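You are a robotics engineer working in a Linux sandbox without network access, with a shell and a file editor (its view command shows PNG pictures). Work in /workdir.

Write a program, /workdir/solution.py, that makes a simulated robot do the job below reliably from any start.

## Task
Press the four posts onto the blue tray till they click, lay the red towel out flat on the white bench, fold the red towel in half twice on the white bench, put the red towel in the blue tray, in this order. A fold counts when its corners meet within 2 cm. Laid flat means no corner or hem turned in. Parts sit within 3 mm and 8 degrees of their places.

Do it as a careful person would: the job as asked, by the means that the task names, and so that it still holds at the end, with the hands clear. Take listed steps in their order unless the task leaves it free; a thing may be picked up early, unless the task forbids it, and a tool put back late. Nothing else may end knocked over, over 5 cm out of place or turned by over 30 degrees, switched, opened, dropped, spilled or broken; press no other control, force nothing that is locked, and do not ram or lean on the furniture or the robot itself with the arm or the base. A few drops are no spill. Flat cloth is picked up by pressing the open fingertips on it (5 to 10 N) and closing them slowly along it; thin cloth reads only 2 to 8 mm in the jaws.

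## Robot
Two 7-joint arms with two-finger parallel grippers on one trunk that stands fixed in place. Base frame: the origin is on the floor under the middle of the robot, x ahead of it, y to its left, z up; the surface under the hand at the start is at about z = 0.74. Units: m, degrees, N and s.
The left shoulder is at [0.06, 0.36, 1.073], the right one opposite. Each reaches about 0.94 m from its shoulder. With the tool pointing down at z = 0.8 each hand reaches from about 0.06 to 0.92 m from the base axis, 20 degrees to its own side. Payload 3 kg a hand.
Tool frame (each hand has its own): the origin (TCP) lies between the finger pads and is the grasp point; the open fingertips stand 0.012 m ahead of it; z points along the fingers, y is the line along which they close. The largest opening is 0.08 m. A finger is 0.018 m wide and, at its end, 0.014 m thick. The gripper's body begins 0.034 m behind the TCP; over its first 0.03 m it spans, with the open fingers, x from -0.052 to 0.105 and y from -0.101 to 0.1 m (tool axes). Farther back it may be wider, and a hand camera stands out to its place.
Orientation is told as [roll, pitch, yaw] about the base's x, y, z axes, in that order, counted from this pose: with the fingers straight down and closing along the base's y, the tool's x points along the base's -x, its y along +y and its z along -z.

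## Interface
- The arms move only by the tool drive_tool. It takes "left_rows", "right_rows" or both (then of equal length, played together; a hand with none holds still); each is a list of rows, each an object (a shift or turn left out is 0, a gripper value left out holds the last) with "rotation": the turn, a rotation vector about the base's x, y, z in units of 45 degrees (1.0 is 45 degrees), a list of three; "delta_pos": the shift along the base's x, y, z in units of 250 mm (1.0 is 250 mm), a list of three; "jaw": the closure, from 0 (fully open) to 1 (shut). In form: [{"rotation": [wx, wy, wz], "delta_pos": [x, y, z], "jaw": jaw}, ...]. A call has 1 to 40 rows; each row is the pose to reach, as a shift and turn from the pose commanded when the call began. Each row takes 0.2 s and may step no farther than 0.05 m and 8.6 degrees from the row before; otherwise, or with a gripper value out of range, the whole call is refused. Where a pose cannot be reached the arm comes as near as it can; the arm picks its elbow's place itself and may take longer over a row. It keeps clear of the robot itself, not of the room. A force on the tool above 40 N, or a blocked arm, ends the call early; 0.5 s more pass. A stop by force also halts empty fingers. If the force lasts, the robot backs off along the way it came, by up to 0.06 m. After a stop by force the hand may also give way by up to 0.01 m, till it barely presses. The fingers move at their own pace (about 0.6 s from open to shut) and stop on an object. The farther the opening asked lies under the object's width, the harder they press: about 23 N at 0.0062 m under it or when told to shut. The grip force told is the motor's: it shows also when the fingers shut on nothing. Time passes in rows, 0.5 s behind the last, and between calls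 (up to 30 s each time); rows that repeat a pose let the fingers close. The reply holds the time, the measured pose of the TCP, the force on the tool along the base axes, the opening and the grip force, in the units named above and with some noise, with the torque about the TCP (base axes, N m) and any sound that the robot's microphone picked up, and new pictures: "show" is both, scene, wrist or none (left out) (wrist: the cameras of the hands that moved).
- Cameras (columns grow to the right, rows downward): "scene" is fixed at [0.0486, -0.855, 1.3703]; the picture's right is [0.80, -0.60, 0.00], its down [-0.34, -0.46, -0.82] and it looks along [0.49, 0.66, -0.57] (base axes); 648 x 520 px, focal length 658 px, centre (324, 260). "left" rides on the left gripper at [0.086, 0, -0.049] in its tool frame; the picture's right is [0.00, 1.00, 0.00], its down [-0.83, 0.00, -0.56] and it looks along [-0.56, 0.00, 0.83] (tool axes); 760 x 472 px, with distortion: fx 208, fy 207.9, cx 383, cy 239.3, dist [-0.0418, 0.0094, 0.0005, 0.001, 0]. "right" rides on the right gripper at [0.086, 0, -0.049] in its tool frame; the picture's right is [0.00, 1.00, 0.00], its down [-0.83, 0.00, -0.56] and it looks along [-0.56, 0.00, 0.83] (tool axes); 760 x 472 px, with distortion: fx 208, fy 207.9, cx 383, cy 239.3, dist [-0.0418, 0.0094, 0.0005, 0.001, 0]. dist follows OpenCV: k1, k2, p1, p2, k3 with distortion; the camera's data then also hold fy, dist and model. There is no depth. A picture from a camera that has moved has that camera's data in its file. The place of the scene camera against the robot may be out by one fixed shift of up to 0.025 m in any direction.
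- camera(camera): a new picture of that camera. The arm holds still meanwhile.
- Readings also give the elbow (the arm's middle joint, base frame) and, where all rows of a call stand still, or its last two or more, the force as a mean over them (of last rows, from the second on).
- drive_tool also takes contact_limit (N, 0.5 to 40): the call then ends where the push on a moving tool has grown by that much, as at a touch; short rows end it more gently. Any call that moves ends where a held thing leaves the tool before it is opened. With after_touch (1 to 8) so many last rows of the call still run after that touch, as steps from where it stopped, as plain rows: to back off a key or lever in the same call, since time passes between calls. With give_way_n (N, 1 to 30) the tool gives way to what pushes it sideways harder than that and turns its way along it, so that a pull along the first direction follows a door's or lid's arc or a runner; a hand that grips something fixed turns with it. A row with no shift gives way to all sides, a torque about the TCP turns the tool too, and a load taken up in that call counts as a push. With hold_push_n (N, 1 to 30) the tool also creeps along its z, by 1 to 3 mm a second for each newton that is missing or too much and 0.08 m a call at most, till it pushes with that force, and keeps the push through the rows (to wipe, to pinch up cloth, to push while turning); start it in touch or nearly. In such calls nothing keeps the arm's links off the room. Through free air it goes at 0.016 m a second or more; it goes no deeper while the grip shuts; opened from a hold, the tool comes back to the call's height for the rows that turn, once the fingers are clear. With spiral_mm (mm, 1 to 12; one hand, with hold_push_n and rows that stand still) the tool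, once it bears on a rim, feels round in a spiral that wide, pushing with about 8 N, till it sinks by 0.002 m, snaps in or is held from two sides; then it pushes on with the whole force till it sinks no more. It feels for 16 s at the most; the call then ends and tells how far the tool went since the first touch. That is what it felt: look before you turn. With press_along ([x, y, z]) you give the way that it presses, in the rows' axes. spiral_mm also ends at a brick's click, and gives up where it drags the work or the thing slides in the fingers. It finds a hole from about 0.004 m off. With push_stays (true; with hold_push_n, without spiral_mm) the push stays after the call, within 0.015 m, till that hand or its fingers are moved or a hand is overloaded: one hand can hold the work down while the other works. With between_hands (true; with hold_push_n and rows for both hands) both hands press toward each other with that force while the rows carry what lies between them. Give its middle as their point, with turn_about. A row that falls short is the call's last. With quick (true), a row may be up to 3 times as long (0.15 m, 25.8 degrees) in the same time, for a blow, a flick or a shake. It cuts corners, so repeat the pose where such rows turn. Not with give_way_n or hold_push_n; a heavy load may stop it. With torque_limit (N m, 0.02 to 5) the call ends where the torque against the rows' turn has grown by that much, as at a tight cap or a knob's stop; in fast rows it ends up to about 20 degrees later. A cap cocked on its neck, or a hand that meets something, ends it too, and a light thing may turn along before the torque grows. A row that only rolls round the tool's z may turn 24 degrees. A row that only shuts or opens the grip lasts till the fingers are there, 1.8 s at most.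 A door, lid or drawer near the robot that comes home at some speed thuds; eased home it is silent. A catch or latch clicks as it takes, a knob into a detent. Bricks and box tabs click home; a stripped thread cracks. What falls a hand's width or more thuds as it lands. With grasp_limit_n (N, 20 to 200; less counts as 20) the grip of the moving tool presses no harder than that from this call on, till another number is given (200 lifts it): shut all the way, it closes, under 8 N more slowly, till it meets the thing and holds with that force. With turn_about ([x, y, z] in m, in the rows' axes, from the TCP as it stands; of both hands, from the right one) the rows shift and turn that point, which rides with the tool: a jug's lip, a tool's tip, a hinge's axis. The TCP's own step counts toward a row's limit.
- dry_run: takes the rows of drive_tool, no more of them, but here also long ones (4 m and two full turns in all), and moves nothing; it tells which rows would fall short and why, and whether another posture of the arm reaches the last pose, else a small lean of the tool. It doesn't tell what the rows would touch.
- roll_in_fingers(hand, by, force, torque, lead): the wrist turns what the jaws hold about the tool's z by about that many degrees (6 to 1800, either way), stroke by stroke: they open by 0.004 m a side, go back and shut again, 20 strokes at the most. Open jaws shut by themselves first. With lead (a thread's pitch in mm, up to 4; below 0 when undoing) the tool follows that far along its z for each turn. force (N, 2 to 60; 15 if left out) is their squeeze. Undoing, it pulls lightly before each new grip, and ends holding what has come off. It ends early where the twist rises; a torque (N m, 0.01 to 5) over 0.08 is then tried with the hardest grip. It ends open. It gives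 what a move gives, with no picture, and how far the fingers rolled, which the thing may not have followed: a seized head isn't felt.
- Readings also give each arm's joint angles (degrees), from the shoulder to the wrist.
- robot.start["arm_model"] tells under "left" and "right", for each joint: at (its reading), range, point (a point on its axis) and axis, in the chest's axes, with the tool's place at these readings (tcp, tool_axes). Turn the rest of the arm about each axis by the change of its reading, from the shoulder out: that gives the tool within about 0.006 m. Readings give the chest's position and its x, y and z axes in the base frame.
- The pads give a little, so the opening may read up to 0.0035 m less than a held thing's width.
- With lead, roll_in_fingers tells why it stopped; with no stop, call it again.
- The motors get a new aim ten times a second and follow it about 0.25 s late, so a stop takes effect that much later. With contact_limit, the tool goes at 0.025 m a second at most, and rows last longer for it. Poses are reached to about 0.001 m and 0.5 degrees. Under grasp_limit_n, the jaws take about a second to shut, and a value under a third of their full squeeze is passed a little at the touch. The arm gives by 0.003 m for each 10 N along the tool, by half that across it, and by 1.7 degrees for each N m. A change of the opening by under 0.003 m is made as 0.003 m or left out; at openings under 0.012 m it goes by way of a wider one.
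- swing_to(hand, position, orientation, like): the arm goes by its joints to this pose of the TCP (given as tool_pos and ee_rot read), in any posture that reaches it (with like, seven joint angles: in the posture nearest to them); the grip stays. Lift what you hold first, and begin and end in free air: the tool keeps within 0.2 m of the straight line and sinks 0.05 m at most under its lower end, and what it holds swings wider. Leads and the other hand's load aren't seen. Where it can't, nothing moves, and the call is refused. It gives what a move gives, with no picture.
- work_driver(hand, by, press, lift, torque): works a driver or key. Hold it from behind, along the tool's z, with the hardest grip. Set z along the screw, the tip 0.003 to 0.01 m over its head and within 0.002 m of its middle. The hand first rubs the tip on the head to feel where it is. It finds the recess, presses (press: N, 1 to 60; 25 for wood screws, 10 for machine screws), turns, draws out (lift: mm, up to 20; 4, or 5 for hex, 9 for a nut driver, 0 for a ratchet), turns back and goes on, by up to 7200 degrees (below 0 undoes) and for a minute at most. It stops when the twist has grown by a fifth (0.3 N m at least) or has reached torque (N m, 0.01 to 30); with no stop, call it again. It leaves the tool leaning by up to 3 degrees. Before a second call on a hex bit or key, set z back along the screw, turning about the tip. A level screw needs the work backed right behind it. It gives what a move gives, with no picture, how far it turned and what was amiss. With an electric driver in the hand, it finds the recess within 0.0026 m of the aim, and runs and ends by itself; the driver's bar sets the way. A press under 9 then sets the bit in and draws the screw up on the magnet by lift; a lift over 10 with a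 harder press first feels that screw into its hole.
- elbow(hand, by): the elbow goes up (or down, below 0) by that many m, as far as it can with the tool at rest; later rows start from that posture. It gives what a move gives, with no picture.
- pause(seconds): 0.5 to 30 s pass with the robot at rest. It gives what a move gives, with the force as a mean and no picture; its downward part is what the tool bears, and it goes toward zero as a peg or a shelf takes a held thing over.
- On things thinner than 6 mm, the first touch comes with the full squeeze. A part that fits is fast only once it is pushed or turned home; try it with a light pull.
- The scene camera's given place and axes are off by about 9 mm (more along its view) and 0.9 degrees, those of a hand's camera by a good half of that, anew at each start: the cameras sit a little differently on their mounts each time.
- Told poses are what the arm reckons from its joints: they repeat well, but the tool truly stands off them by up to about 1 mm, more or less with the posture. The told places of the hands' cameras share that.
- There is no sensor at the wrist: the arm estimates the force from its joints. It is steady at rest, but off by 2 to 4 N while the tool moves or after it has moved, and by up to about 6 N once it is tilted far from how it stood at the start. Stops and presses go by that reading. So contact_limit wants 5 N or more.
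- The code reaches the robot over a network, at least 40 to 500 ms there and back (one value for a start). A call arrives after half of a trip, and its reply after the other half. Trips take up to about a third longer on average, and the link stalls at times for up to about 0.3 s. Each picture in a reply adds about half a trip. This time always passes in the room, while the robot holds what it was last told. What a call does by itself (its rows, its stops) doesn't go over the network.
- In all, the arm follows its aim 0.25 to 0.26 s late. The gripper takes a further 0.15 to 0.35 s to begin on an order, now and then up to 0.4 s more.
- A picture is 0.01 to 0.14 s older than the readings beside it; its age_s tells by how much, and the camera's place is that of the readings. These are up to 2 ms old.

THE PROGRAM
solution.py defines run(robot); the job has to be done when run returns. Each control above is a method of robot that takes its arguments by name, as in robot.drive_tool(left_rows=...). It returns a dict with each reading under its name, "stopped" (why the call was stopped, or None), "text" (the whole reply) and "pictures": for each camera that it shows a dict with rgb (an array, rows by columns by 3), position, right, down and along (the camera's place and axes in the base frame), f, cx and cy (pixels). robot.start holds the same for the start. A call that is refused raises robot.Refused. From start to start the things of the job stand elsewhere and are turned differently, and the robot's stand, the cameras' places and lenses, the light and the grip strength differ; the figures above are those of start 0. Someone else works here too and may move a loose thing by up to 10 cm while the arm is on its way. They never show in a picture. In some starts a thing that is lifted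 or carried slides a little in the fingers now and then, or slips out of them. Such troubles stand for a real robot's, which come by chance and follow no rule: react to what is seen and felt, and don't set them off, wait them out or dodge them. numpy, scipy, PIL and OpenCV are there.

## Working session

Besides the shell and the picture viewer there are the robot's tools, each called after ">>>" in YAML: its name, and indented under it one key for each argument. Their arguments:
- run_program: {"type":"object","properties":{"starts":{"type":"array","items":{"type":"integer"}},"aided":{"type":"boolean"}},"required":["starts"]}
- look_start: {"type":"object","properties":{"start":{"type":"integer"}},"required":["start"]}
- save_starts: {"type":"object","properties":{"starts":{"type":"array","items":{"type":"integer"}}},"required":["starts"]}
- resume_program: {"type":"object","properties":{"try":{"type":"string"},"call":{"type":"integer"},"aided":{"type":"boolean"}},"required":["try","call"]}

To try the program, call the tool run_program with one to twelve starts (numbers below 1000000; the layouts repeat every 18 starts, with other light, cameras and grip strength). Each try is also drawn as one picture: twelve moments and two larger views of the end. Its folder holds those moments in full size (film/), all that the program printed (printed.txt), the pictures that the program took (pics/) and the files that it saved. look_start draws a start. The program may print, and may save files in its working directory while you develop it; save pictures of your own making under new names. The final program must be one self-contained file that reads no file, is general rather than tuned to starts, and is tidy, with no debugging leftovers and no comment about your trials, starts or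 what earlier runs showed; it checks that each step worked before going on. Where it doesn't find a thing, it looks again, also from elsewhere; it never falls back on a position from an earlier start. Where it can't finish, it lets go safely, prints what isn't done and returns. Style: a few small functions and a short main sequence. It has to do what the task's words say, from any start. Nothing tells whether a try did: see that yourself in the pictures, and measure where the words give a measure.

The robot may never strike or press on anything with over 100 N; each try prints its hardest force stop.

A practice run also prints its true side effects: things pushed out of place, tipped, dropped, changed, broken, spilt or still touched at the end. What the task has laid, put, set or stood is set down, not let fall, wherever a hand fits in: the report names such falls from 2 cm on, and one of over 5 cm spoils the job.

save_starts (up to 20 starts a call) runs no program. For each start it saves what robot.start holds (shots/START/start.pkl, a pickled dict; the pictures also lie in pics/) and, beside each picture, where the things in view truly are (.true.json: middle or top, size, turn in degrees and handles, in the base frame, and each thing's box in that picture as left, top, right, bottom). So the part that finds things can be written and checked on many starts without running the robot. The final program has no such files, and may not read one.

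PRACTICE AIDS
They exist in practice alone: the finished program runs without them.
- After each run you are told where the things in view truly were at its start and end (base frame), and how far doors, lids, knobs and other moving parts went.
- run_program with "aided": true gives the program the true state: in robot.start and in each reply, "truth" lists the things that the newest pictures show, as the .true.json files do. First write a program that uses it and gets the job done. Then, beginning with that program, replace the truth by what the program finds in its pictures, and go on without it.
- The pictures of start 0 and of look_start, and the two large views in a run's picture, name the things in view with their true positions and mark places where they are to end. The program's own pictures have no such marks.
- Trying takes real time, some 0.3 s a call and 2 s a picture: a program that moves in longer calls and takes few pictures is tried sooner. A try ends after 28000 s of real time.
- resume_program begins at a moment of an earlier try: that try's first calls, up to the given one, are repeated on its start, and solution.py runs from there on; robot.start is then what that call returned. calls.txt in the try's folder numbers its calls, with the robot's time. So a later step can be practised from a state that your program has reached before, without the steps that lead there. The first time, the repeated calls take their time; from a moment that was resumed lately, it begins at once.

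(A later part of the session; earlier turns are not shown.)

```bash
cd /workdir && ls -la . src dev runs && cat src/10_core.py
```

```text
.:
total 44
drwxr-xr-x  9 agent agent 4096 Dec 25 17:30 .
drwxr-xr-x 22 root  root  4096 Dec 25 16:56 ..
drwxr-xr-x  2 agent agent 4096 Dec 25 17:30 dev
drwxr-xr-x  2 agent agent 4096 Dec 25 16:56 pics
drwxr-xr-x 13 agent agent 4096 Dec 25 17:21 runs
drwxr-xr-x 20 agent agent 4096 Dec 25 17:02 shots
-rw-r--r--  1 agent agent 7689 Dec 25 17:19 solution.py
drwxr-xr-x  2 agent agent 4096 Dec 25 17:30 src
drwxr-xr-x  3 agent agent 4096 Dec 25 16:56 start0
drwxr-xr-x  2 agent agent 4096 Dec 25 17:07 v

dev:
total 56
drwxr-xr-x 2 agent agent 4096 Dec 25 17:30 .
drwxr-xr-x 9 agent agent 4096 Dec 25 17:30 ..
-rw-r--r-- 1 agent agent 3279 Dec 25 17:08 base0.py
-rw-r--r-- 1 agent agent 2333 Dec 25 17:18 feas.py
-rw-r--r-- 1 agent agent 1073 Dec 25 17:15 geo.py
-rw-r--r-- 1 agent agent 2390 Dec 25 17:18 kin.py
-rw-r--r-- 1 agent agent  955 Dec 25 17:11 mont.py
-rw-r--r-- 1 agent agent  374 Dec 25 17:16 pads.py
-rw-r--r-- 1 agent agent 1919 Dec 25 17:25 tcal.py
-rw-r--r-- 1 agent agent 2040 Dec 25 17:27 tleaf.py
-rw-r--r-- 1 agent agent 1382 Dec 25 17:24 tshape.py
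-rw-r--r-- 1 agent agent  813 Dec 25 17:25 tshow.py
-rw-r--r-- 1 agent agent 1434 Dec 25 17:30 tvis.py
-rw-r--r-- 1 agent agent 3521 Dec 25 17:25 vis.py

runs:
total 52
drwxr-xr-x 13 agent agent 4096 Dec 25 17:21 .
drwxr-xr-x  9 agent agent 4096 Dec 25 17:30 ..
drwxr-xr-x  4 agent agent 4096 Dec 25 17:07 002_start0
drwxr-xr-x  4 agent agent 4096 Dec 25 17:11 003_start1
drwxr-xr-x  4 agent agent 4096 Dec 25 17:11 003_start4
drwxr-xr-x  4 agent agent 4096 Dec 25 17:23 004_start0
drwxr-xr-x  4 agent agent 4096 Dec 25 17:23 004_start10
drwxr-xr-x  4 agent agent 4096 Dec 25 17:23 004_start14
drwxr-xr-x  4 agent agent 4096 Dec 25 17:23 004_start16
drwxr-xr-x  4 agent agent 4096 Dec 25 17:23 004_start2
drwxr-xr-x  4 agent agent 4096 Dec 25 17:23 004_start4
drwxr-xr-x  4 agent agent 4096 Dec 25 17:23 004_start5
drwxr-xr-x  4 agent agent 4096 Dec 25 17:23 004_start7

src:
total 36
drwxr-xr-x 2 agent agent  4096 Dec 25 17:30 .
drwxr-xr-x 9 agent agent  4096 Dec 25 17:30 ..
-rw-r--r-- 1 agent agent 15048 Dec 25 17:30 10_core.py
-rw-r--r-- 1 agent agent 10643 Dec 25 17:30 20_vision.py
"""Fit four posts to a tray, spread a towel, fold it twice and lay it in the tray.

A pose is (x, y, z, yaw, tilt): the TCP's place, the turn about the vertical and the lean about
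the line along which the fingers close. Units are m, degrees, N and s.
"""
import itertools

import cv2
import numpy as np
from scipy.optimize import least_squares
from scipy.spatial.transform import Rotation
import pickle, time, traceback  # DEV

BENCH = 0.74
BENCH_DEPTH = 0.67
TRAY_HALF = np.array([0.125, 0.165])
TRAY_FLOOR, TRAY_RIM, PIN_TOP = BENCH + 0.005, BENCH + 0.016, BENCH + 0.03
PINS = np.array([(1, 1), (1, -1), (-1, -1), (-1, 1)]) * [0.1147, 0.1547]
POST_LENGTH, POST_RADIUS = 0.055, 0.0102
LEAFLET_HALF, LEAFLET_HEIGHT, LEAFLET_SLOPE = 0.21, 0.27, 57
UP = np.array([0, 0, 1.0])
T0 = time.time()  # DEV
def log(*a): print('%4.0f' % (time.time() - T0), *[np.round(x, 4).tolist() if isinstance(x, (np.ndarray, float, np.floating)) else x for x in a], file=open('log.txt', 'a'))  # DEV
def keep(name, thing, n=[0]): n[0] += 1; pickle.dump(thing, open(f'p{n[0]:03d}_{name}.pkl', 'wb')); log('kept', n[0], name)  # DEV


class Unfinished(Exception):
    """A step of the job could not be done."""


# ---------------------------------------------------------------- geometry

def heading(yaw):
    return np.array([np.cos(np.radians(yaw)), np.sin(np.radians(yaw))])


def bearing(vector):
    return np.degrees(np.arctan2(vector[1], vector[0]))


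def unit(vector):
    return vector / max(np.linalg.norm(vector), 1e-9)


def wrap(angle):
    return (angle + 180) % 360 - 180


def spin(yaw):
    """The 2 x 2 matrix of a turn in the bench's plane."""
    return np.column_stack([heading(yaw), heading(yaw + 90)])


def tool_axes(pose, roll=0):
    pose = np.asarray(pose, float)
    angles = np.stack([np.zeros(pose.shape[:-1]) + roll, pose[..., 4], pose[..., 3]], -1)
    return Rotation.from_euler('xyz', angles, degrees=True).as_matrix() * [-1, 1, -1]


def raised(pose, height):
    return np.asarray(pose, float) + [0, 0, height, 0, 0]


def densify(ways, step, turn):
    """Cut ways (count, waypoints, 5) into equally many short steps; the first pose is left out."""
    poses = []
    for a, b in zip(ways.swapaxes(0, 1), ways.swapaxes(0, 1)[1:]):
        need = max(np.linalg.norm((b - a)[:, :3], axis=1).max() / step,
                   np.linalg.norm((b - a)[:, 3:], axis=1).max() / turn, 1)
        count = int(np.ceil(need))
        poses += [a + (b - a) * k / count for k in range(1, count + 1)]
    return np.stack(poses, 1)


# ---------------------------------------------------------------- the arms

# Spheres (x, y, z, radius in the tool's frame) that cover the hand, its camera and the wrist.
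HAND = np.array([(0, y, z, r) for y in (-.078, -.04, 0, .04, .078) for z, r in ((-.056, .023), (-.082, .031))]
                + [(-.04, 0, -.067, .017), (-.04, 0, -.088, .017), (.095, 0, -.069, .019), (.06, 0, -.085, .012),
                   (0, .05, -.13, .045), (0, -.05, -.13, .045), (0, 0, -.15, .055), (0, 0, -.2, .06), (0, 0, -.25, .06)])
CAMERA = np.array([0.086, 0, -0.049])
MAX_OPENING = 0.08


class Arm:
    """One arm: its latest readings, its kinematics and the correction of its camera's mount."""

    def __init__(self, cell, name):
        model, chest = cell.robot.start['arm_model'][name], np.array(cell.robot.start['chest position'])
        self.cell, self.name, self.side = cell, name, 1 if name == 'left' else -1
        self.zero = np.array(model['at'])
        self.low, self.high = np.array(model['range']).T + [[7], [-7]]
        self.low[3] = 38
        self.points, self.axes = np.array(model['point']) + chest, np.array(model['axis'])
        self.tcp, self.frame = np.array(model['tcp']) + chest, np.array(model['tool_axes']).T
        self.shoulder = self.points[0, :2]
        self.mount = np.zeros(6)
        self.yaw = 0.0

    def read(self, what):
        return np.array(self.cell.readings[f'{self.name}_{what}'], float)

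    @property
    def pose(self):
        _, tilt, yaw = self.read('ee_rot')
        return np.array([*self.read('tool_pos'), self.yaw + wrap(yaw - self.yaw), tilt])

    @property
    def turn(self):
        return tool_axes(self.pose, self.read('ee_rot')[0])

    @property
    def other(self):
        return self.cell.right if self is self.cell.left else self.cell.left

    def forward(self, joints):
        """TCPs, tool axes, joint points and joint axes for many sets of joint angles."""
        turn, shift = np.tile(np.eye(3), (len(joints), 1, 1)), np.zeros((len(joints), 3))
        points, axes = [], []
        for point, axis, change in zip(self.points, self.axes, (joints - self.zero).T):
            points.append(turn @ point + shift)
            axes.append(turn @ axis)
            turn = turn @ Rotation.from_rotvec(np.outer(change, axis), degrees=True).as_matrix()
            shift = points[-1] - turn @ point
        return turn @ self.tcp + shift, turn @ self.frame, np.stack(points, 1), np.stack(axes, 1)

    def inverse(self, poses, joints):
        """Joint angles for poses near those given, with the elbow kept up; and which poses are reached."""
        wanted = tool_axes(poses)
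        for attempt in range(5):
            tcp, frame, points, axes = self.forward(joints)
            twist = Rotation.from_matrix(wanted @ frame.swapaxes(1, 2)).as_rotvec()
            error = np.hstack([poses[:, :3] - tcp, .25 * twist])
            if attempt == 4:
                return joints, np.linalg.norm(error, axis=1) < .003
            jacobian = np.concatenate([np.cross(axes, tcp[:, None] - points), .25 * axes], 2)
            pull = np.radians(joints)[..., None] * -.1 * np.eye(7)[2][:, None] * (attempt == 0)
            rest = error[..., None] - jacobian.swapaxes(1, 2) @ pull
            change = pull + jacobian @ np.linalg.solve(jacobian.swapaxes(1, 2) @ jacobian + 3e-4 * np.eye(6), rest)
            joints = np.clip(joints + np.clip(np.degrees(change[..., 0]), -20, 20), self.low, self.high)

    def spheres(self, joints, poses, opening):
        """Centres and radii of spheres round the fingers, the hand and the forearm."""
        fingers = [(0, side * (opening / 2 + out), z, r) for side in (-1, 1)
                   for out, z, r in ((.007, .001, .009), (.012, -.02, .012))]
        hand = np.vstack([fingers, HAND])
        _, _, points, axes = self.forward(joints)
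        wrist, elbow, across = points[:, 5], points[:, 3], .07 * axes[:, 5]
        links = [wrist, wrist + across, wrist - across, .7 * wrist + .3 * elbow, .35 * wrist + .65 * elbow, elbow]
        centres = np.hstack([poses[:, None, :3] + hand[:, :3] @ tool_axes(poses).swapaxes(1, 2), np.stack(links, 1)])
        return centres, np.r_[hand[:, 3], .085, .075, .075, .1, .09, .11]

    def rate(self, ways, opening=MAX_OPENING, alone=False):
        """Cost of each of several ways from the present pose: infinite where the arm can't follow or would touch."""
        ways = np.array([[self.pose, *way] for way in ways], float)
        joints = np.tile(self.read('joint angles'), (len(ways), 1))
        others, sizes = self.other.spheres(self.other.read('joint angles')[None], self.other.pose[None], MAX_OPENING)
        cost, tight, strain, alive = np.zeros(len(ways)), np.ones(len(ways)), np.zeros(len(ways)), np.arange(len(ways))
        for poses in densify(ways, .06, 18).swapaxes(0, 1):
            new, reached = self.inverse(poses[alive], joints[alive])
            centres, radii = self.spheres(new, poses[alive], opening)
            gaps = self.cell.clearance(centres) - radii
            if not alone:
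                apart = np.linalg.norm(centres[:, :, None] - others, axis=3) - sizes
                gaps = np.minimum(gaps, apart.min(2) - radii - .02)
            slack = np.minimum(new - self.low, self.high - new).min(1)
            cost[alive] += np.abs(new - joints[alive]).max(1) / 200
            tight[alive] = np.minimum(tight[alive], np.minimum(gaps[:, 4:14].min(1), gaps[:, 18:].min(1)))
            strain[alive] = np.maximum(strain[alive], np.maximum(1 - slack / 25, np.abs(new[:, 2]) / 30 - 1))
            joints[alive] = new
            alive = alive[reached & (gaps.min(1) > .001)]
            if not len(alive):
                break
        self.dbg = joints  # DEV
        cost += 2 * strain + 3 * np.maximum(0, 1 - tight / .04)
        return np.where(np.isin(np.arange(len(ways)), alive), cost, np.inf)

    def choose(self, ways, extra=0, **options):
        """The best of several ways, or None if none can be followed."""
        costs = self.rate(ways, **options) + extra
        log('choose', self.name, len(ways), np.isfinite(costs).sum(), costs.min(), 'q', self.dbg[costs.argmin()].round())  # DEV
        return np.array(ways[costs.argmin()], float) if np.isfinite(costs.min()) else None

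    def ways_to(self, goals, height):
        """Ways that rise to a height, cross over and come down to each goal, turning either way round."""
        here, ways = self.pose, []
        for goal in np.array(goals, float):
            for lap in (-360, 0, 360):
                goal_here = np.array([*goal[:3], here[3] + wrap(goal[3] - here[3]) + lap, goal[4]])
                if abs(goal_here[3] - here[3]) < 330:
                    ways.append([raised(here, max(0, height - here[2])),
                                 raised(goal_here, max(0, height - goal[2])), goal_here])
        return ways

    def travel(self, goals, height=BENCH + .13, **options):
        """Go to the handiest of several poses. Tells whether one could be reached."""
        for lift in (0, .1, .2):
            way = self.choose(self.ways_to(goals, height + lift))
            if way is not None:
                return not self.move(way, **options)['stopped']
        return False

    def move(self, way, **options):
        return self.cell.drive({self: way}, **options)

    def set_jaws(self, openings, **options):
        rows = [{'jaw': float(1 - opening / MAX_OPENING)} for opening in openings]
        return self.cell.call('drive_tool', **{f'{self.name}_rows': rows}, **options)

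    def look(self):
        picture = self.cell.call('camera', camera=self.name)['pictures'][self.name]
        keep(self.name, (picture, self.cell.readings.get('truth'), self.mount, self.pose))  # DEV
        return View(picture, self.mount)

    def look_at(self, spot, distance, yaws=(0,), tilts=(15, 0, -15, -30)):
        """A picture of a spot on the bench, from as steep above as the arm can manage; or None."""
        for tilt in tilts:
            goals = []
            for yaw in yaws:
                axes = tool_axes([0, 0, 0, yaw, tilt])
                eye = np.array([*spot, BENCH]) - distance * axes @ [-.36, 0, .93]
                goals.append([*(eye - axes @ CAMERA), yaw, tilt])
            if self.travel(goals):
                return self.look()
        return None


class Cell:
    """The robot and what is known of the things round it."""

    def __init__(self, robot):
        self.robot, self.readings = robot, dict(robot.start)
        self.left, self.right = Arm(self, 'left'), Arm(self, 'right')
        self.tray = self.leaflet = self.front = self.end = None
        self.loose, self.fitted = [], []

    def call(self, control, **arguments):
        reply = getattr(self.robot, control)(**arguments)
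        self.readings.update(reply)
        if control != 'camera':  # DEV
            for arm in (self.left, self.right):  # DEV
                if f'{arm.name}_rows' in arguments: log('  t', reply['time_s'], arm.name, arm.pose, 'F', arm.read('ft_force'), 'w', arm.read('grip_width'), arm.read('grip_force'), 'q', arm.read('joint angles').round())  # DEV
            extra = [l for l in reply['text'].split('\n') if not l.startswith(('left', 'right', 'chest', 'time_s'))]  # DEV
            if extra: log('     ', extra)  # DEV
        return reply

    def drive(self, ways, speed=.22, opening=None, **options):
        """Move one arm or both through their waypoints; stops early where a call is stopped."""
        arms = list(ways)
        paths = densify(np.array([[arm.pose, *ways[arm]] for arm in arms], float), speed * .2, 8)
        while True:
            turned = np.abs(paths[:, :40, 3] - [[arm.pose[3]] for arm in arms]).max(0)
            count = max(1, np.cumprod(turned < 160).sum())
            rows = {}
            for arm, path in zip(arms, paths[:, :count]):
                turns = Rotation.from_matrix(tool_axes(path) @ arm.turn.T).as_rotvec(degrees=True) / 45
                shifts = (path[:, :3] - arm.pose[:3]) / .25
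                jaw = {} if opening is None else {'jaw': float(1 - opening / MAX_OPENING)}
                rows[f'{arm.name}_rows'] = [{'delta_pos': s.tolist(), 'rotation': t.tolist(), **jaw}
                                            for s, t in zip(shifts, turns)]
                arm.yaw = (arm.pose[3] + path[-1, 3]) / 2
            reply = self.call('drive_tool', **rows, **options)
            for arm in arms:
                arm.yaw = arm.pose[3]
            paths = paths[:, count:]
            if reply['stopped'] or not paths.shape[1]:
                return reply
            if any(np.linalg.norm(path[0, :3] - arm.pose[:3]) > .049 for arm, path in zip(arms, paths)):
                return {**reply, 'stopped': 'the arm fell short'}

    def pins(self):
        return self.tray[:2] + PINS @ spin(self.tray[2]).T

    def beside_tray(self, spots):
        """How far spots lie outside the tray's outline (below 0 inside)."""
        return (np.abs((spots - self.tray[:2]) @ spin(self.tray[2])) - TRAY_HALF).max(-1)

    def clearance(self, points):
        """Distance of points from the bench, the walls and the rigid things on the bench."""
        spots, z = points[..., :2], points[..., 2]
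        gaps = [z - BENCH]
        if self.front is not None:
            gaps += [self.front + BENCH_DEPTH - spots[..., 0], self.end - spots[..., 1]]
        if self.tray is not None:
            outside = self.beside_tray(spots)
            gaps += [np.hypot(np.maximum(np.abs(outside + .002) - .002, 0), np.maximum(z - TRAY_RIM, 0)),
                     np.maximum(outside, z - TRAY_FLOOR)]
            for index, pin in enumerate(self.pins()):
                top, radius = (TRAY_RIM + .047, .011) if index in self.fitted else (PIN_TOP - .008, .009)
                gaps.append(np.hypot(np.linalg.norm(spots - pin, axis=-1), np.maximum(z - top, 0)) - radius)
        if self.leaflet is not None:
            behind, aside = np.moveaxis((spots - self.leaflet[:2]) @ spin(self.leaflet[2]), -1, 0)
            face = np.stack([z - BENCH, -behind], -1) @ heading(LEAFLET_SLOPE)
            gaps.append(np.maximum.reduce([face, np.abs(aside) - LEAFLET_HALF, z - BENCH - LEAFLET_HEIGHT]) - .004)
        for post in self.loose:
            along, across = np.moveaxis((spots - post[:2]) @ spin(post[2]), -1, 0)
            gaps.append(np.sqrt(np.maximum(np.abs(along) - .02, 0) ** 2 + across ** 2 + (z - BENCH - .01) ** 2) - .011)
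        return np.minimum.reduce(gaps)
```

```bash
cd /workdir && cat src/20_vision.py && cat dev/tvis.py && cat dev/mont.py
```

```text
# ---------------------------------------------------------------- pictures

class View:
    """A white-balanced picture and the camera that took it."""

    def __init__(self, picture, mount=np.zeros(6)):
        self.picture = picture
        rgb = cv2.GaussianBlur(picture['rgb'].astype(np.float32), (0, 0), .6) + 1
        grey = rgb[(rgb.min(2) > .65 * rgb.max(2)) & (rgb[..., 1] > 60)]
        self.rgb = rgb / np.median(grey / grey[:, 1:2], 0) if len(grey) else rgb
        self.lens = np.array([[picture['f'], 0, picture['cx']], [0, picture.get('fy', picture['f']), picture['cy']],
                              [0, 0, 1]], float)
        self.distortion = np.array(picture.get('dist', np.zeros(5)), float)
        self.correct(mount)

    def correct(self, mount):
        """Place the camera by its told pose and a correction (shift, turn) in its own axes."""
        told = np.column_stack([self.picture[key] for key in ('right', 'down', 'along')])
        self.eye = self.picture['position'] + told @ mount[:3]
        self.axes = told @ Rotation.from_rotvec(mount[3:]).as_matrix()

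    def pixels(self, points):
        local = (np.asarray(points) - self.eye) @ self.axes
        x, y = np.moveaxis(local[..., :2] / np.maximum(local[..., 2:], 1e-3), -1, 0)
        k1, k2, p1, p2, _ = self.distortion
        square = x * x + y * y
        gain = 1 + k1 * square + k2 * square ** 2
        bent = np.stack([x * gain + 2 * p1 * x * y + p2 * (square + 2 * x * x),
                         y * gain + 2 * p2 * x * y + p1 * (square + 2 * y * y)], -1)
        return bent * np.diag(self.lens)[:2] + self.lens[:2, 2]

    def spots(self, pixels, z=BENCH):
        """Where the rays through pixels meet the level z."""
        flat = cv2.undistortPoints(np.reshape(pixels, (-1, 1, 2)).astype(float), self.lens, self.distortion)[:, 0]
        rays = np.c_[flat, np.ones(len(flat))] @ self.axes.T
        return self.eye[:2] + rays[:, :2] * (z - self.eye[2]) / np.minimum(rays[:, 2:], -1e-3)

    def sample(self, points):
        """The colours at a grid (rows, columns, 3) of points; 0 outside the picture."""
        return cv2.remap(self.rgb, self.pixels(points).astype(np.float32), None, cv2.INTER_LINEAR)

    def mask(self, colour):
        """Where a colour shows, at twice the picture's size."""
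        r, g, b = np.moveaxis(cv2.resize(self.rgb, None, fx=2, fy=2), -1, 0)
        if colour == 'yellow':
            return ((g - b > .3 * g) & (g > .62 * r) & (r > 25) & (r > .95 * g)).astype(np.uint8)
        return ((b - r > .27 * b) & (b > 1.12 * g) & (b > 18)).astype(np.uint8)

    def outlines(self, colour, least=25):
        found = cv2.findContours(self.mask(colour), cv2.RETR_EXTERNAL, cv2.CHAIN_APPROX_NONE)[0]
        return [outline[:, 0] / 2 - .25 for outline in found if cv2.contourArea(outline) >= 4 * least]

    def holds(self, outline):
        return outline.min() > 1 and (outline.max(0) < np.array(self.rgb.shape[1::-1]) - 2).all()


def box_round(spots):
    """Middle, long side, short side and direction of the long side of the least rectangle round spots."""
    middle, (a, b), yaw = cv2.minAreaRect((1000 * spots).astype(np.float32))
    return np.array(middle) / 1000, max(a, b) / 1000, min(a, b) / 1000, yaw + 90 * (b > a)


def area_of(spots):
    return cv2.contourArea((1000 * spots).astype(np.float32)) / 1e6


def rings(profile, angles=range(0, 360, 15)):
    """Points on circles (place along x, radius) about the x axis; angles count from the top."""
    return np.array([[(x, *(radius * heading(angle))[::-1]) for angle in angles] for x, radius in profile])


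# A post's surface, with its socket toward +x.
POST = rings([(POST_LENGTH / 2, POST_RADIUS)] + [(-POST_LENGTH / 2 + .006 * (1 - heading(a)[1]), POST_RADIUS * heading(a)[0])
                                                 for a in (0, 20, 40, 60, 75, 90)]).reshape(-1, 3)
FAN = np.column_stack([heading(angle) for angle in range(0, 360, 15)])


def lying(post, points=POST, floor=BENCH):
    """Points of a post that lies at (x, y, direction of its socket), in the base frame."""
    return np.concatenate([points[..., :2] @ spin(post[2]).T + post[:2], points[..., 2:] + floor + POST_RADIUS], -1)


def overhang(view, outline, points):
    """By how many pixels the picture of a convex body stands out over an outline, in each direction."""
    return (view.pixels(points) @ FAN).max(0) - (outline @ FAN).max(0)


def socket_signs(view, post, floor):
    """How dark the picture is where this post would have its ring and its hole."""
    across = (view.eye[:2] - post[:2]) @ heading(post[2] + 90)
    facing = int(bearing([view.eye[2] - floor, across]))
    skin = rings([(x, POST_RADIUS) for x in np.arange(.005, .0181, .0005)], range(facing - 40, facing + 41, 8))
    shade = view.sample(lying(post, skin, floor))[..., 0].mean(1) + 1
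    ring = (1 - 2 * shade[5:-5] / (shade[:-10] + shade[10:])).max()
    face = lying(post, rings([(POST_LENGTH / 2, .002)]), floor)
    faces_camera = unit(view.eye - face[0, 0])[:2] @ heading(post[2]) > .25
    return ring + faces_camera * max(0, .7 - view.sample(face)[..., 0].mean() / np.median(shade))


def find_posts(cell, view):
    """The posts that lie in full view, as (pose, outline, how sure its direction is)."""
    found = []
    for outline in filter(view.holds, view.outlines('yellow')):
        middle, length, _, yaw = box_round(view.spots(outline, BENCH + POST_RADIUS))
        if not .04 < length < .11:
            continue
        floor = floor_at(cell, middle)
        fits = [least_squares(lambda post: overhang(view, outline, lying(post, floor=floor)), [*middle, yaw + flip],
                              x_scale=[.001, .001, 3], max_nfev=12) for flip in (0, 180)]
        signs = [socket_signs(view, fit.x, floor) for fit in fits]
        best = fits[int(np.argmax(signs))]
        size = np.linalg.norm(np.ptp(outline, axis=0))
        on_pin = cell.tray is not None and np.linalg.norm(cell.pins() - best.x[:2], axis=1).min() < .03
        if best.fun.std() < .3 + .022 * size and abs(best.fun.mean()) < .6 + .03 * size and not on_pin:
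            found.append((best.x, outline, abs(signs[0] - signs[1])))
    return found


def floor_at(cell, spot):
    return TRAY_FLOOR if cell.tray is not None and cell.beside_tray(spot) < 0 else BENCH


def find_tray(view):
    """The tray's middle and the direction of its short sides, or None."""
    for outline in sorted(view.outlines('blue', 800), key=len, reverse=True):
        spots = view.spots(outline, TRAY_RIM - .004)
        middle, length, width, yaw = box_round(spots)
        if np.abs([width, length] - 2 * TRAY_HALF).max() < .028 and area_of(spots) > .75 * length * width:
            return np.array([*middle, yaw + 90])
    return None


def find_leaflet(view):
    """The middle of the leaflet's foot and the way it leans, from the two blue figures low on it; or None."""
    figures = []
    for outline in filter(view.holds, view.outlines('blue', 80)):
        spots = view.spots(outline, BENCH + .055)
        if .004 < area_of(spots) < .04:
            moments = cv2.moments(outline.astype(np.float32))
            figures.append(view.spots([moments['m10'] / moments['m00'], moments['m01'] / moments['m00']], BENCH + .055)[0])
    for left, right in sorted(itertools.permutations(figures, 2), key=lambda pair: pair[0][0] + pair[1][0]):
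        yaw = wrap(bearing(left - right) - 90)
        if abs(np.linalg.norm(left - right) - .202) < .018 and abs(yaw) < 30:
            return np.array([*((left + right) / 2 - .035 * heading(yaw)), yaw])
    return None


def level_grid(xs, ys, z=BENCH):
    return np.stack(np.meshgrid(xs, ys, [z], indexing='ij'), -1)[:, :, 0]


def find_front(view, y):
    """The x of the bench's front edge near y: the first long, sharp step from the dark floor to the bright top."""
    xs = np.arange(.2, .62, .002)
    shade = np.log(view.sample(level_grid(xs, np.arange(y - .25, y + .25, .004)))[..., 1] + 5)
    smooth = cv2.blur(shade, (9, 3))
    grain = cv2.blur(np.abs(shade - cv2.blur(shade, (5, 5))), (9, 3))
    plain = np.median(smooth - 8 * grain, axis=1)
    seen = np.median(shade, axis=1) > np.log(6)
    return xs[4 + np.argmax((plain[8:] - plain[:-8]) * seen[:-8])]


def find_pin(view, guess):
    """The place of the bare pin nearest to a guess: a grey island in the blue. Or None."""
    outlines, family = cv2.findContours(view.mask('blue'), cv2.RETR_CCOMP, cv2.CHAIN_APPROX_NONE)
    found = []
    for outline, (_, _, _, parent) in zip(outlines, family[0] if outlines else []):
        if parent >= 0 and len(outline) > 12:
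            middle, length, width, _ = box_round(view.spots(outline[:, 0] / 2 - .25, (TRAY_RIM + PIN_TOP) / 2 - .001))
            if .005 < width < .013 and length < .02 and np.linalg.norm(middle - guess) < .025:
                found.append(middle)
    return min(found, key=lambda pin: np.linalg.norm(pin - guess), default=None)


def calibrate(cell, views):
    """Correct the mounts of the hands' cameras so that all their views agree on where the posts lie."""
    arms = list(views)
    sights = [(arms.index(arm), view, *sight) for arm in arms for view in views[arm] for sight in find_posts(cell, view)]
    posts, matched = [], []
    for camera, view, post, outline, _ in sorted(sights, key=lambda sight: -sight[4]):
        gaps = [np.linalg.norm(post[:2] - known[:2]) for known in posts]
        if min(gaps, default=1) > .03:
            posts.append(post)
            gaps.append(0)
        matched.append((camera, view, int(np.argmin(gaps)), outline))

    def errors(x):
        parts = [x[:12] / np.tile([.004, .004, .006, .006, .006, .006], 2)]
        for camera, view, index, outline in matched:
            view.correct(x[6 * camera:6 * camera + 6])
            ahead, behind = overhang(view, outline, lying(x[12 + 3 * index:15 + 3 * index])).reshape(2, -1)
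            parts += [ahead - behind, .2 * (ahead + behind - np.mean(ahead + behind))]
        return np.concatenate(parts)

    scale = np.r_[np.tile([.001] * 3 + [.003] * 3, 2), np.tile([.001, .001, 3], len(posts))]
    x = least_squares(errors, np.r_[np.zeros(12), np.ravel(posts)], loss='soft_l1', x_scale=scale, max_nfev=25).x
    for camera, arm in enumerate(arms):
        arm.mount = x[6 * camera:6 * camera + 6]
        for view in views[arm]:
            view.correct(arm.mount)
    counts = np.bincount([index for _, _, index, _ in matched], minlength=len(posts))
    log('calibrated', x[:12], counts, x[12:].reshape(-1, 3))  # DEV
    return [x[12 + 3 * index:15 + 3 * index] for index in np.argsort(-counts)[:4] if counts[index] > 1]


import sys,glob,json
exec(open('src/10_core.py').read()+open('src/20_vision.py').read())
log=lambda *a:None
np.set_printoptions(precision=3,suppress=True,linewidth=200)
def tr(st,name):
    for c in ('scene','right','left'):
        T=[t for t in json.load(open(f'shots/{st}/pics/000_{c}.true.json'))['things'] if t['name']==name]
        if T: return T
class C: tray=None
for st in [0,2,4,5,7,10,14,16]:
    x=np.load(f'runs/004_start{st}/mount.npy'); TP=np.array([[*t['centre'][:2],t['yaw']+180] for t in tr(st,'yellow post')])
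    line=''
    for f in sorted(glob.glob(f'runs/004_start{st}/p*.pkl')):
        h=int('left' not in f); v=View(pickle.load(open(f,'rb'))[0],x[6*h:6*h+6])
        for p,o,s in find_posts(C,v):
            k=np.linalg.norm(TP[:,:2]-p[:2],axis=1).argmin()
            line+=' %s%.2f'%('FALSE' if np.linalg.norm(TP[k,:2]-p[:2])>.01 else 'FLIP' if abs(wrap(p[2]-TP[k,2]))>90 else '',s)
        line+=' |'
        if 'p001' in f or 'p002' in f: print('   front',find_front(v,v.eye[1]+.2*(2*h-1)),tr(st,'white bench')[0]['top'][0]-.338)
    print(st,line)
for st in range(18):
    s=pickle.load(open(f'shots/{st}/start.pkl','rb')); T=tr(st,'blue tray')[0]; L=tr(st,'leaflet')
    print(st,T['centre'][:2],T['yaw']%180,[find_tray(View(s['pictures'][c])) for c in ('scene','left','right')],'L',L and (round(L[0]['centre'][0]-.095,3),L[0]['centre'][1],L[0]['yaw']+90),find_leaflet(View(s['pictures']['right'])))
import sys,pickle,glob,cv2,numpy as np
def load(f):
    if f.endswith('.pkl'):
        return cv2.cvtColor(pickle.load(open(f,'rb'))[0]['rgb'],cv2.COLOR_RGB2BGR)
    return cv2.imread(f)
def mont(ims,cols=3,w=640,h=400,labels=None):
    out=[]
    for i,im in enumerate(ims):
        s=min(w/im.shape[1],h/im.shape[0]); im=cv2.resize(im,None,fx=s,fy=s,interpolation=cv2.INTER_AREA if s<1 else cv2.INTER_CUBIC)
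        c=np.zeros((h,w,3),np.uint8); c[:min(h,im.shape[0]),:min(w,im.shape[1])]=im[:h,:w]
        if labels: cv2.putText(c,labels[i],(3,14),0,0.45,(0,255,0),1)
        out.append(c)
    while len(out)%cols: out.append(np.zeros((h,w,3),np.uint8))
    return np.vstack([np.hstack(out[i:i+cols]) for i in range(0,len(out),cols)])
if __name__=='__main__':
    cols=int(sys.argv[1]); w=int(sys.argv[2]); h=int(sys.argv[3]); fs=sys.argv[4:]
    cv2.imwrite('/workdir/v/a.png',mont([load(f) for f in fs],cols,w,h,[f.split('/')[-1][:-4] for f in fs]))
```

```bash
cd /workdir && cat solution.py && ls runs/004_start0 runs/003_start1 && python3 dev/mont.py 3 640 400 start0/pics/000_scene.png start0/pics/000_left.png start0/pics/000_right.png $(ls runs/004_start0/p*.pkl | head -6)
```

```text
import time, pickle, os
import numpy as np, cv2
from scipy.spatial.transform import Rotation as Rot
DOWN = np.diag([-1.0, 1.0, -1.0])
def rotz(d): return Rot.from_euler('z', d, degrees=True).as_matrix()
def roty(d): return Rot.from_euler('y', d, degrees=True).as_matrix()
def rotx(d): return Rot.from_euler('x', d, degrees=True).as_matrix()
def down(yaw=0, tilt=0): return rotz(yaw) @ roty(tilt) @ DOWN
class Rig:
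    def __init__(s, robot):
        s.robot = robot; s.r = dict(robot.start); s.n = 0; s.t0 = time.time()
    def upd(s, r):
        s.r.update(r); return r
    def pos(s, h): return np.array(s.r[h + '_tool_pos'], float)
    def rot(s, h): return Rot.from_euler('xyz', s.r[h + '_ee_rot'], degrees=True).as_matrix() @ DOWN
    def go(s, goals, step=0.045, jaw=None, hold=0, **kw):
        """goals: hand -> (pos, rot)"""
        n = 1
        for h, (p, R) in goals.items():
            R = s.rot(h) if R is None else R
            n = max(n, int(np.ceil(np.linalg.norm(np.array(p) - s.pos(h)) / step)), int(np.ceil(np.degrees(Rot.from_matrix(R @ s.rot(h).T).magnitude()) / 8)))
        while True:
            m = min(n, 40 - hold); rows = {}
            for h, (p, R) in goals.items():
                d = np.array(p) - s.pos(h); w = np.zeros(3) if R is None else Rot.from_matrix(R @ s.rot(h).T).as_rotvec(degrees=True)
                rr = [dict(delta_pos=list(map(float, d * min(i, m) / n / .25)), rotation=list(map(float, w * min(i, m) / n / 45))) for i in range(1, m + 1 + hold)]
                if jaw is not None:
                    for x in rr: x['jaw'] = jaw
                rows[h + '_rows'] = rr
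            r = s.upd(s.robot.drive_tool(**rows, **kw))
            n -= m
            if r['stopped']: print('STOP', r['stopped'])
            if n <= 0 or r['stopped']: return r
    def move(s, h, p, R=None, **kw): return s.go({h: (p, R)}, **kw)
    def jaws(s, h, seq, **kw):
        return s.upd(s.robot.drive_tool(**{h + '_rows': [dict(jaw=float(j)) for j in seq]}, **kw))
    def pic(s, c, name=None):
        r = s.robot.camera(camera=c); s.upd(r)
        p = r['pictures'][c]
        s.n += 1
        pickle.dump((p, r.get('truth'), {k: v for k, v in s.r.items() if k not in ('pictures', 'truth')}), open(f'p{s.n:03d}_{name or c}.pkl', 'wb'))
        return p
    def say(s, h, tag=''):
        print(tag, 't=%.1f real=%.0f' % (s.r['time_s'], time.time() - s.t0), s.r[h + '_tool_pos'], s.r[h + '_ee_rot'], 'F', s.r[h + '_ft_force'], 'w', s.r[h + '_grip_width'], s.r[h + '_joint angles'])
    def towel(s):
        for t in s.r.get('truth') or []:
            if t['name'] == 'red towel':
                print('   towel', t['own_corners'], t.get('lies_open'), t['top_z']); return np.array(t['own_corners'])
    def pinch(s, hs, j0):
        """hs: list of hands that hover just over the cloth"""
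        for h in hs:
            p = s.pos(h); p[2] = 0.745
            s.move(h, p, None, contact_limit=6); s.say(h, 'touch')
            r = s.jaws(h, list(np.linspace(j0, 1, 7)) + [1], hold_push_n=7); s.say(h, 'shut'); print(r['stopped'], s.r[h + '_grip_force'])
            for i in range(2):
                if s.r[h + '_grip_force'] > 10: break
                r = s.jaws(h, [1, 1]); s.say(h, 'shut2'); print(r['stopped'], s.r[h + '_grip_force'])
TABLE=0.74
def turn(axis, d): return Rot.from_euler(axis, d, degrees=True).as_matrix()
HAND = np.array([(0, y, z, r) for y in (-.078, -.04, 0, .04, .078) for z, r in ((-.056, .023), (-.082, .031))]
                + [(-.04, 0, -.067, .017), (-.04, 0, -.088, .017), (.095, 0, -.069, .019), (.06, 0, -.085, .012),
                   (0, .05, -.13, .042), (0, -.05, -.13, .042), (0, 0, -.15, .05), (0, 0, -.2, .053), (0, 0, -.25, .053)])
class Chain:
    def __init__(s, m, chest):
        s.at = np.array(m['at']); s.low, s.high = np.array(m['range']).T
        s.point = np.array(m['point']) + chest; s.axis = np.array(m['axis'])
        s.axis /= np.linalg.norm(s.axis, axis=1)[:, None]
        s.tcp = np.array(m['tcp']) + chest; s.axes = np.array(m['tool_axes']).T
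    def forward(s, q):
        R, t = np.tile(np.eye(3), (len(q), 1, 1)), np.zeros((len(q), 3))
        points, axes = [], []
        for i in range(7):
            points.append(R @ s.point[i] + t); axes.append(R @ s.axis[i])
            R = R @ Rot.from_rotvec(np.outer(q[:, i] - s.at[i], s.axis[i]), degrees=True).as_matrix()
            t = points[-1] - R @ s.point[i]
        return R @ s.tcp + t, R @ s.axes, np.stack(points, 1), np.stack(axes, 1)
    def solve(s, p, R, q, steps=30):
        q = q.copy()
        for _ in range(steps):
            tcp, axes, P, A = s.forward(q)
            e = np.hstack([p - tcp, .25 * Rot.from_matrix(R @ axes.transpose(0, 2, 1)).as_rotvec()])
            J = np.concatenate([np.cross(A, tcp[:, None] - P), .25 * A], 2)
            d = np.degrees(J @ np.linalg.solve(J.transpose(0, 2, 1) @ J + 4e-4 * np.eye(6), e[..., None]))[..., 0]
            q = np.clip(q + d / np.maximum(1, np.abs(d).max(1) / 25)[:, None], s.low + 8, s.high - 8)
            q[:, 3] = np.maximum(q[:, 3], 42)
        return q, np.linalg.norm(e, axis=1) < .002
    def spheres(s, q):
        tcp, axes, P, A = s.forward(q)
        hand = tcp[:, None] + HAND[:, :3] @ axes.transpose(0, 2, 1)
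        w, e = P[:, 5], P[:, 3]
        arm = np.stack([w, w + .07 * A[:, 5], w - .07 * A[:, 5], .7 * w + .3 * e, .35 * w + .65 * e, e], 1)
        return np.concatenate([hand, arm], 1), np.r_[HAND[:, 3], .07, .06, .06, .09, .08, .1]
SEEDS=np.array([[a,20,-b,110,c,45,j] for a,b,c in [(20,0,0),(50,30,-60),(-10,-30,60),(60,50,0),(-30,-50,0)] for j in (-150,-45,60)],float)
def plan(g,h,p,Rs):
    ch=Chain(g.robot.start['arm_model'][h],np.array(g.robot.start['chest position']))
    q0=np.array(g.r[h+'_joint angles'])
    seeds=np.vstack([q0,SEEDS])
    q,ok=ch.solve(np.array(p),np.repeat(np.array(Rs),len(seeds),0),np.tile(seeds,(len(Rs),1)))
    S,r=ch.spheres(q); d=(S[...,2]-.74-r)[:,14:].min(1)
    cost=np.abs(q-q0).max(1)+np.abs(q[:,2])+1000*~ok+2000*np.maximum(0,.05-d)
    k=cost.argmin(); print('plan',h,np.round(p,3),k//len(seeds),ok[k],q[k].round(),d[k].round(3))
    return Rs[k//len(seeds)],q[k],ok[k]
def swing(g,h,p,Rs):
    R,q,ok=plan(g,h,p,Rs)
    if not ok: return None
    try:
        r=g.upd(g.robot.swing_to(hand=h,position=list(map(float,p)),orientation=list(map(float,Rot.from_matrix(R@DOWN.T).as_euler('xyz',degrees=True))),like=list(map(float,q))))
    except g.robot.Refused as e:
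        print('REFUSED',e); return None
    g.say(h,'swung'); print(r['stopped'],r['text'].split('\n')[-1])
    return R
def run(robot):
    g = Rig(robot)
    T = robot.start['truth']
    posts=np.array([t['centre'] for t in T if t['name']=='yellow post']); c=posts.mean(0)
    tray=[t for t in T if t['name']=='blue tray'][0]
    g.go({'left':([0.42,c[1]+0.4,1.05],down(0,15)),'right':([0.42,c[1]-0.25,1.05],down(0,15))}); g.pic('left'); g.pic('right')
    for h,sg in (('left',1),('right',-1)):
        for yaw,tilt,z in ((-60,10,.92),(60,10,.92),(0,30,1.0)):
            R=down(yaw,tilt); p=np.array([min(c[0],.62),c[1],z])+rotz(yaw)@[0.03,0,0]
            if swing(g,h,p,[R]) is not None: g.pic(h,'cal'+h)
        if h=='left': swing(g,h,[0.42,c[1]+0.4,1.05],[down(0,15)])
    h='right'
    for sx,sy in ((1,1),(1,-1),(-1,1),(-1,-1)):
        p=np.array(tray['centre'])+rotz(tray['yaw'])@[sx*.112,sy*.152,0]
        if p[0]>tray['centre'][0]: continue
        p[2]=.9
        R=swing(g,h,p,[down(y,63) for y in range(-180,180,20)])
        if R is None: continue
        f=R[:,2]*[1,1,0]; f/=np.linalg.norm(f)
        p[2]=.83
        g.move(h,p-.03*f,R); g.say(h); g.pic(h,'pin')
        g.move(h,p-.03*f+[0,0,.08],R)
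runs/003_start1:
calls.txt
film
film.png
p001_left.pkl
p002_left.pkl
p003_scene.pkl
p004_right.pkl
p005_left.pkl
p006_right.pkl
p007_scene.pkl
pics
printed.txt
solution.py

runs/004_start0:
calls.txt
film
film.png
mount.npy
obs.bin
p001_left.pkl
p002_right.pkl
p003_calleft.pkl
p004_calleft.pkl
p005_calleft.pkl
p006_calright.pkl
p007_calright.pkl
p008_calright.pkl
p009_pin.pkl
p010_pin.pkl
pics
printed.txt
solution.py
```

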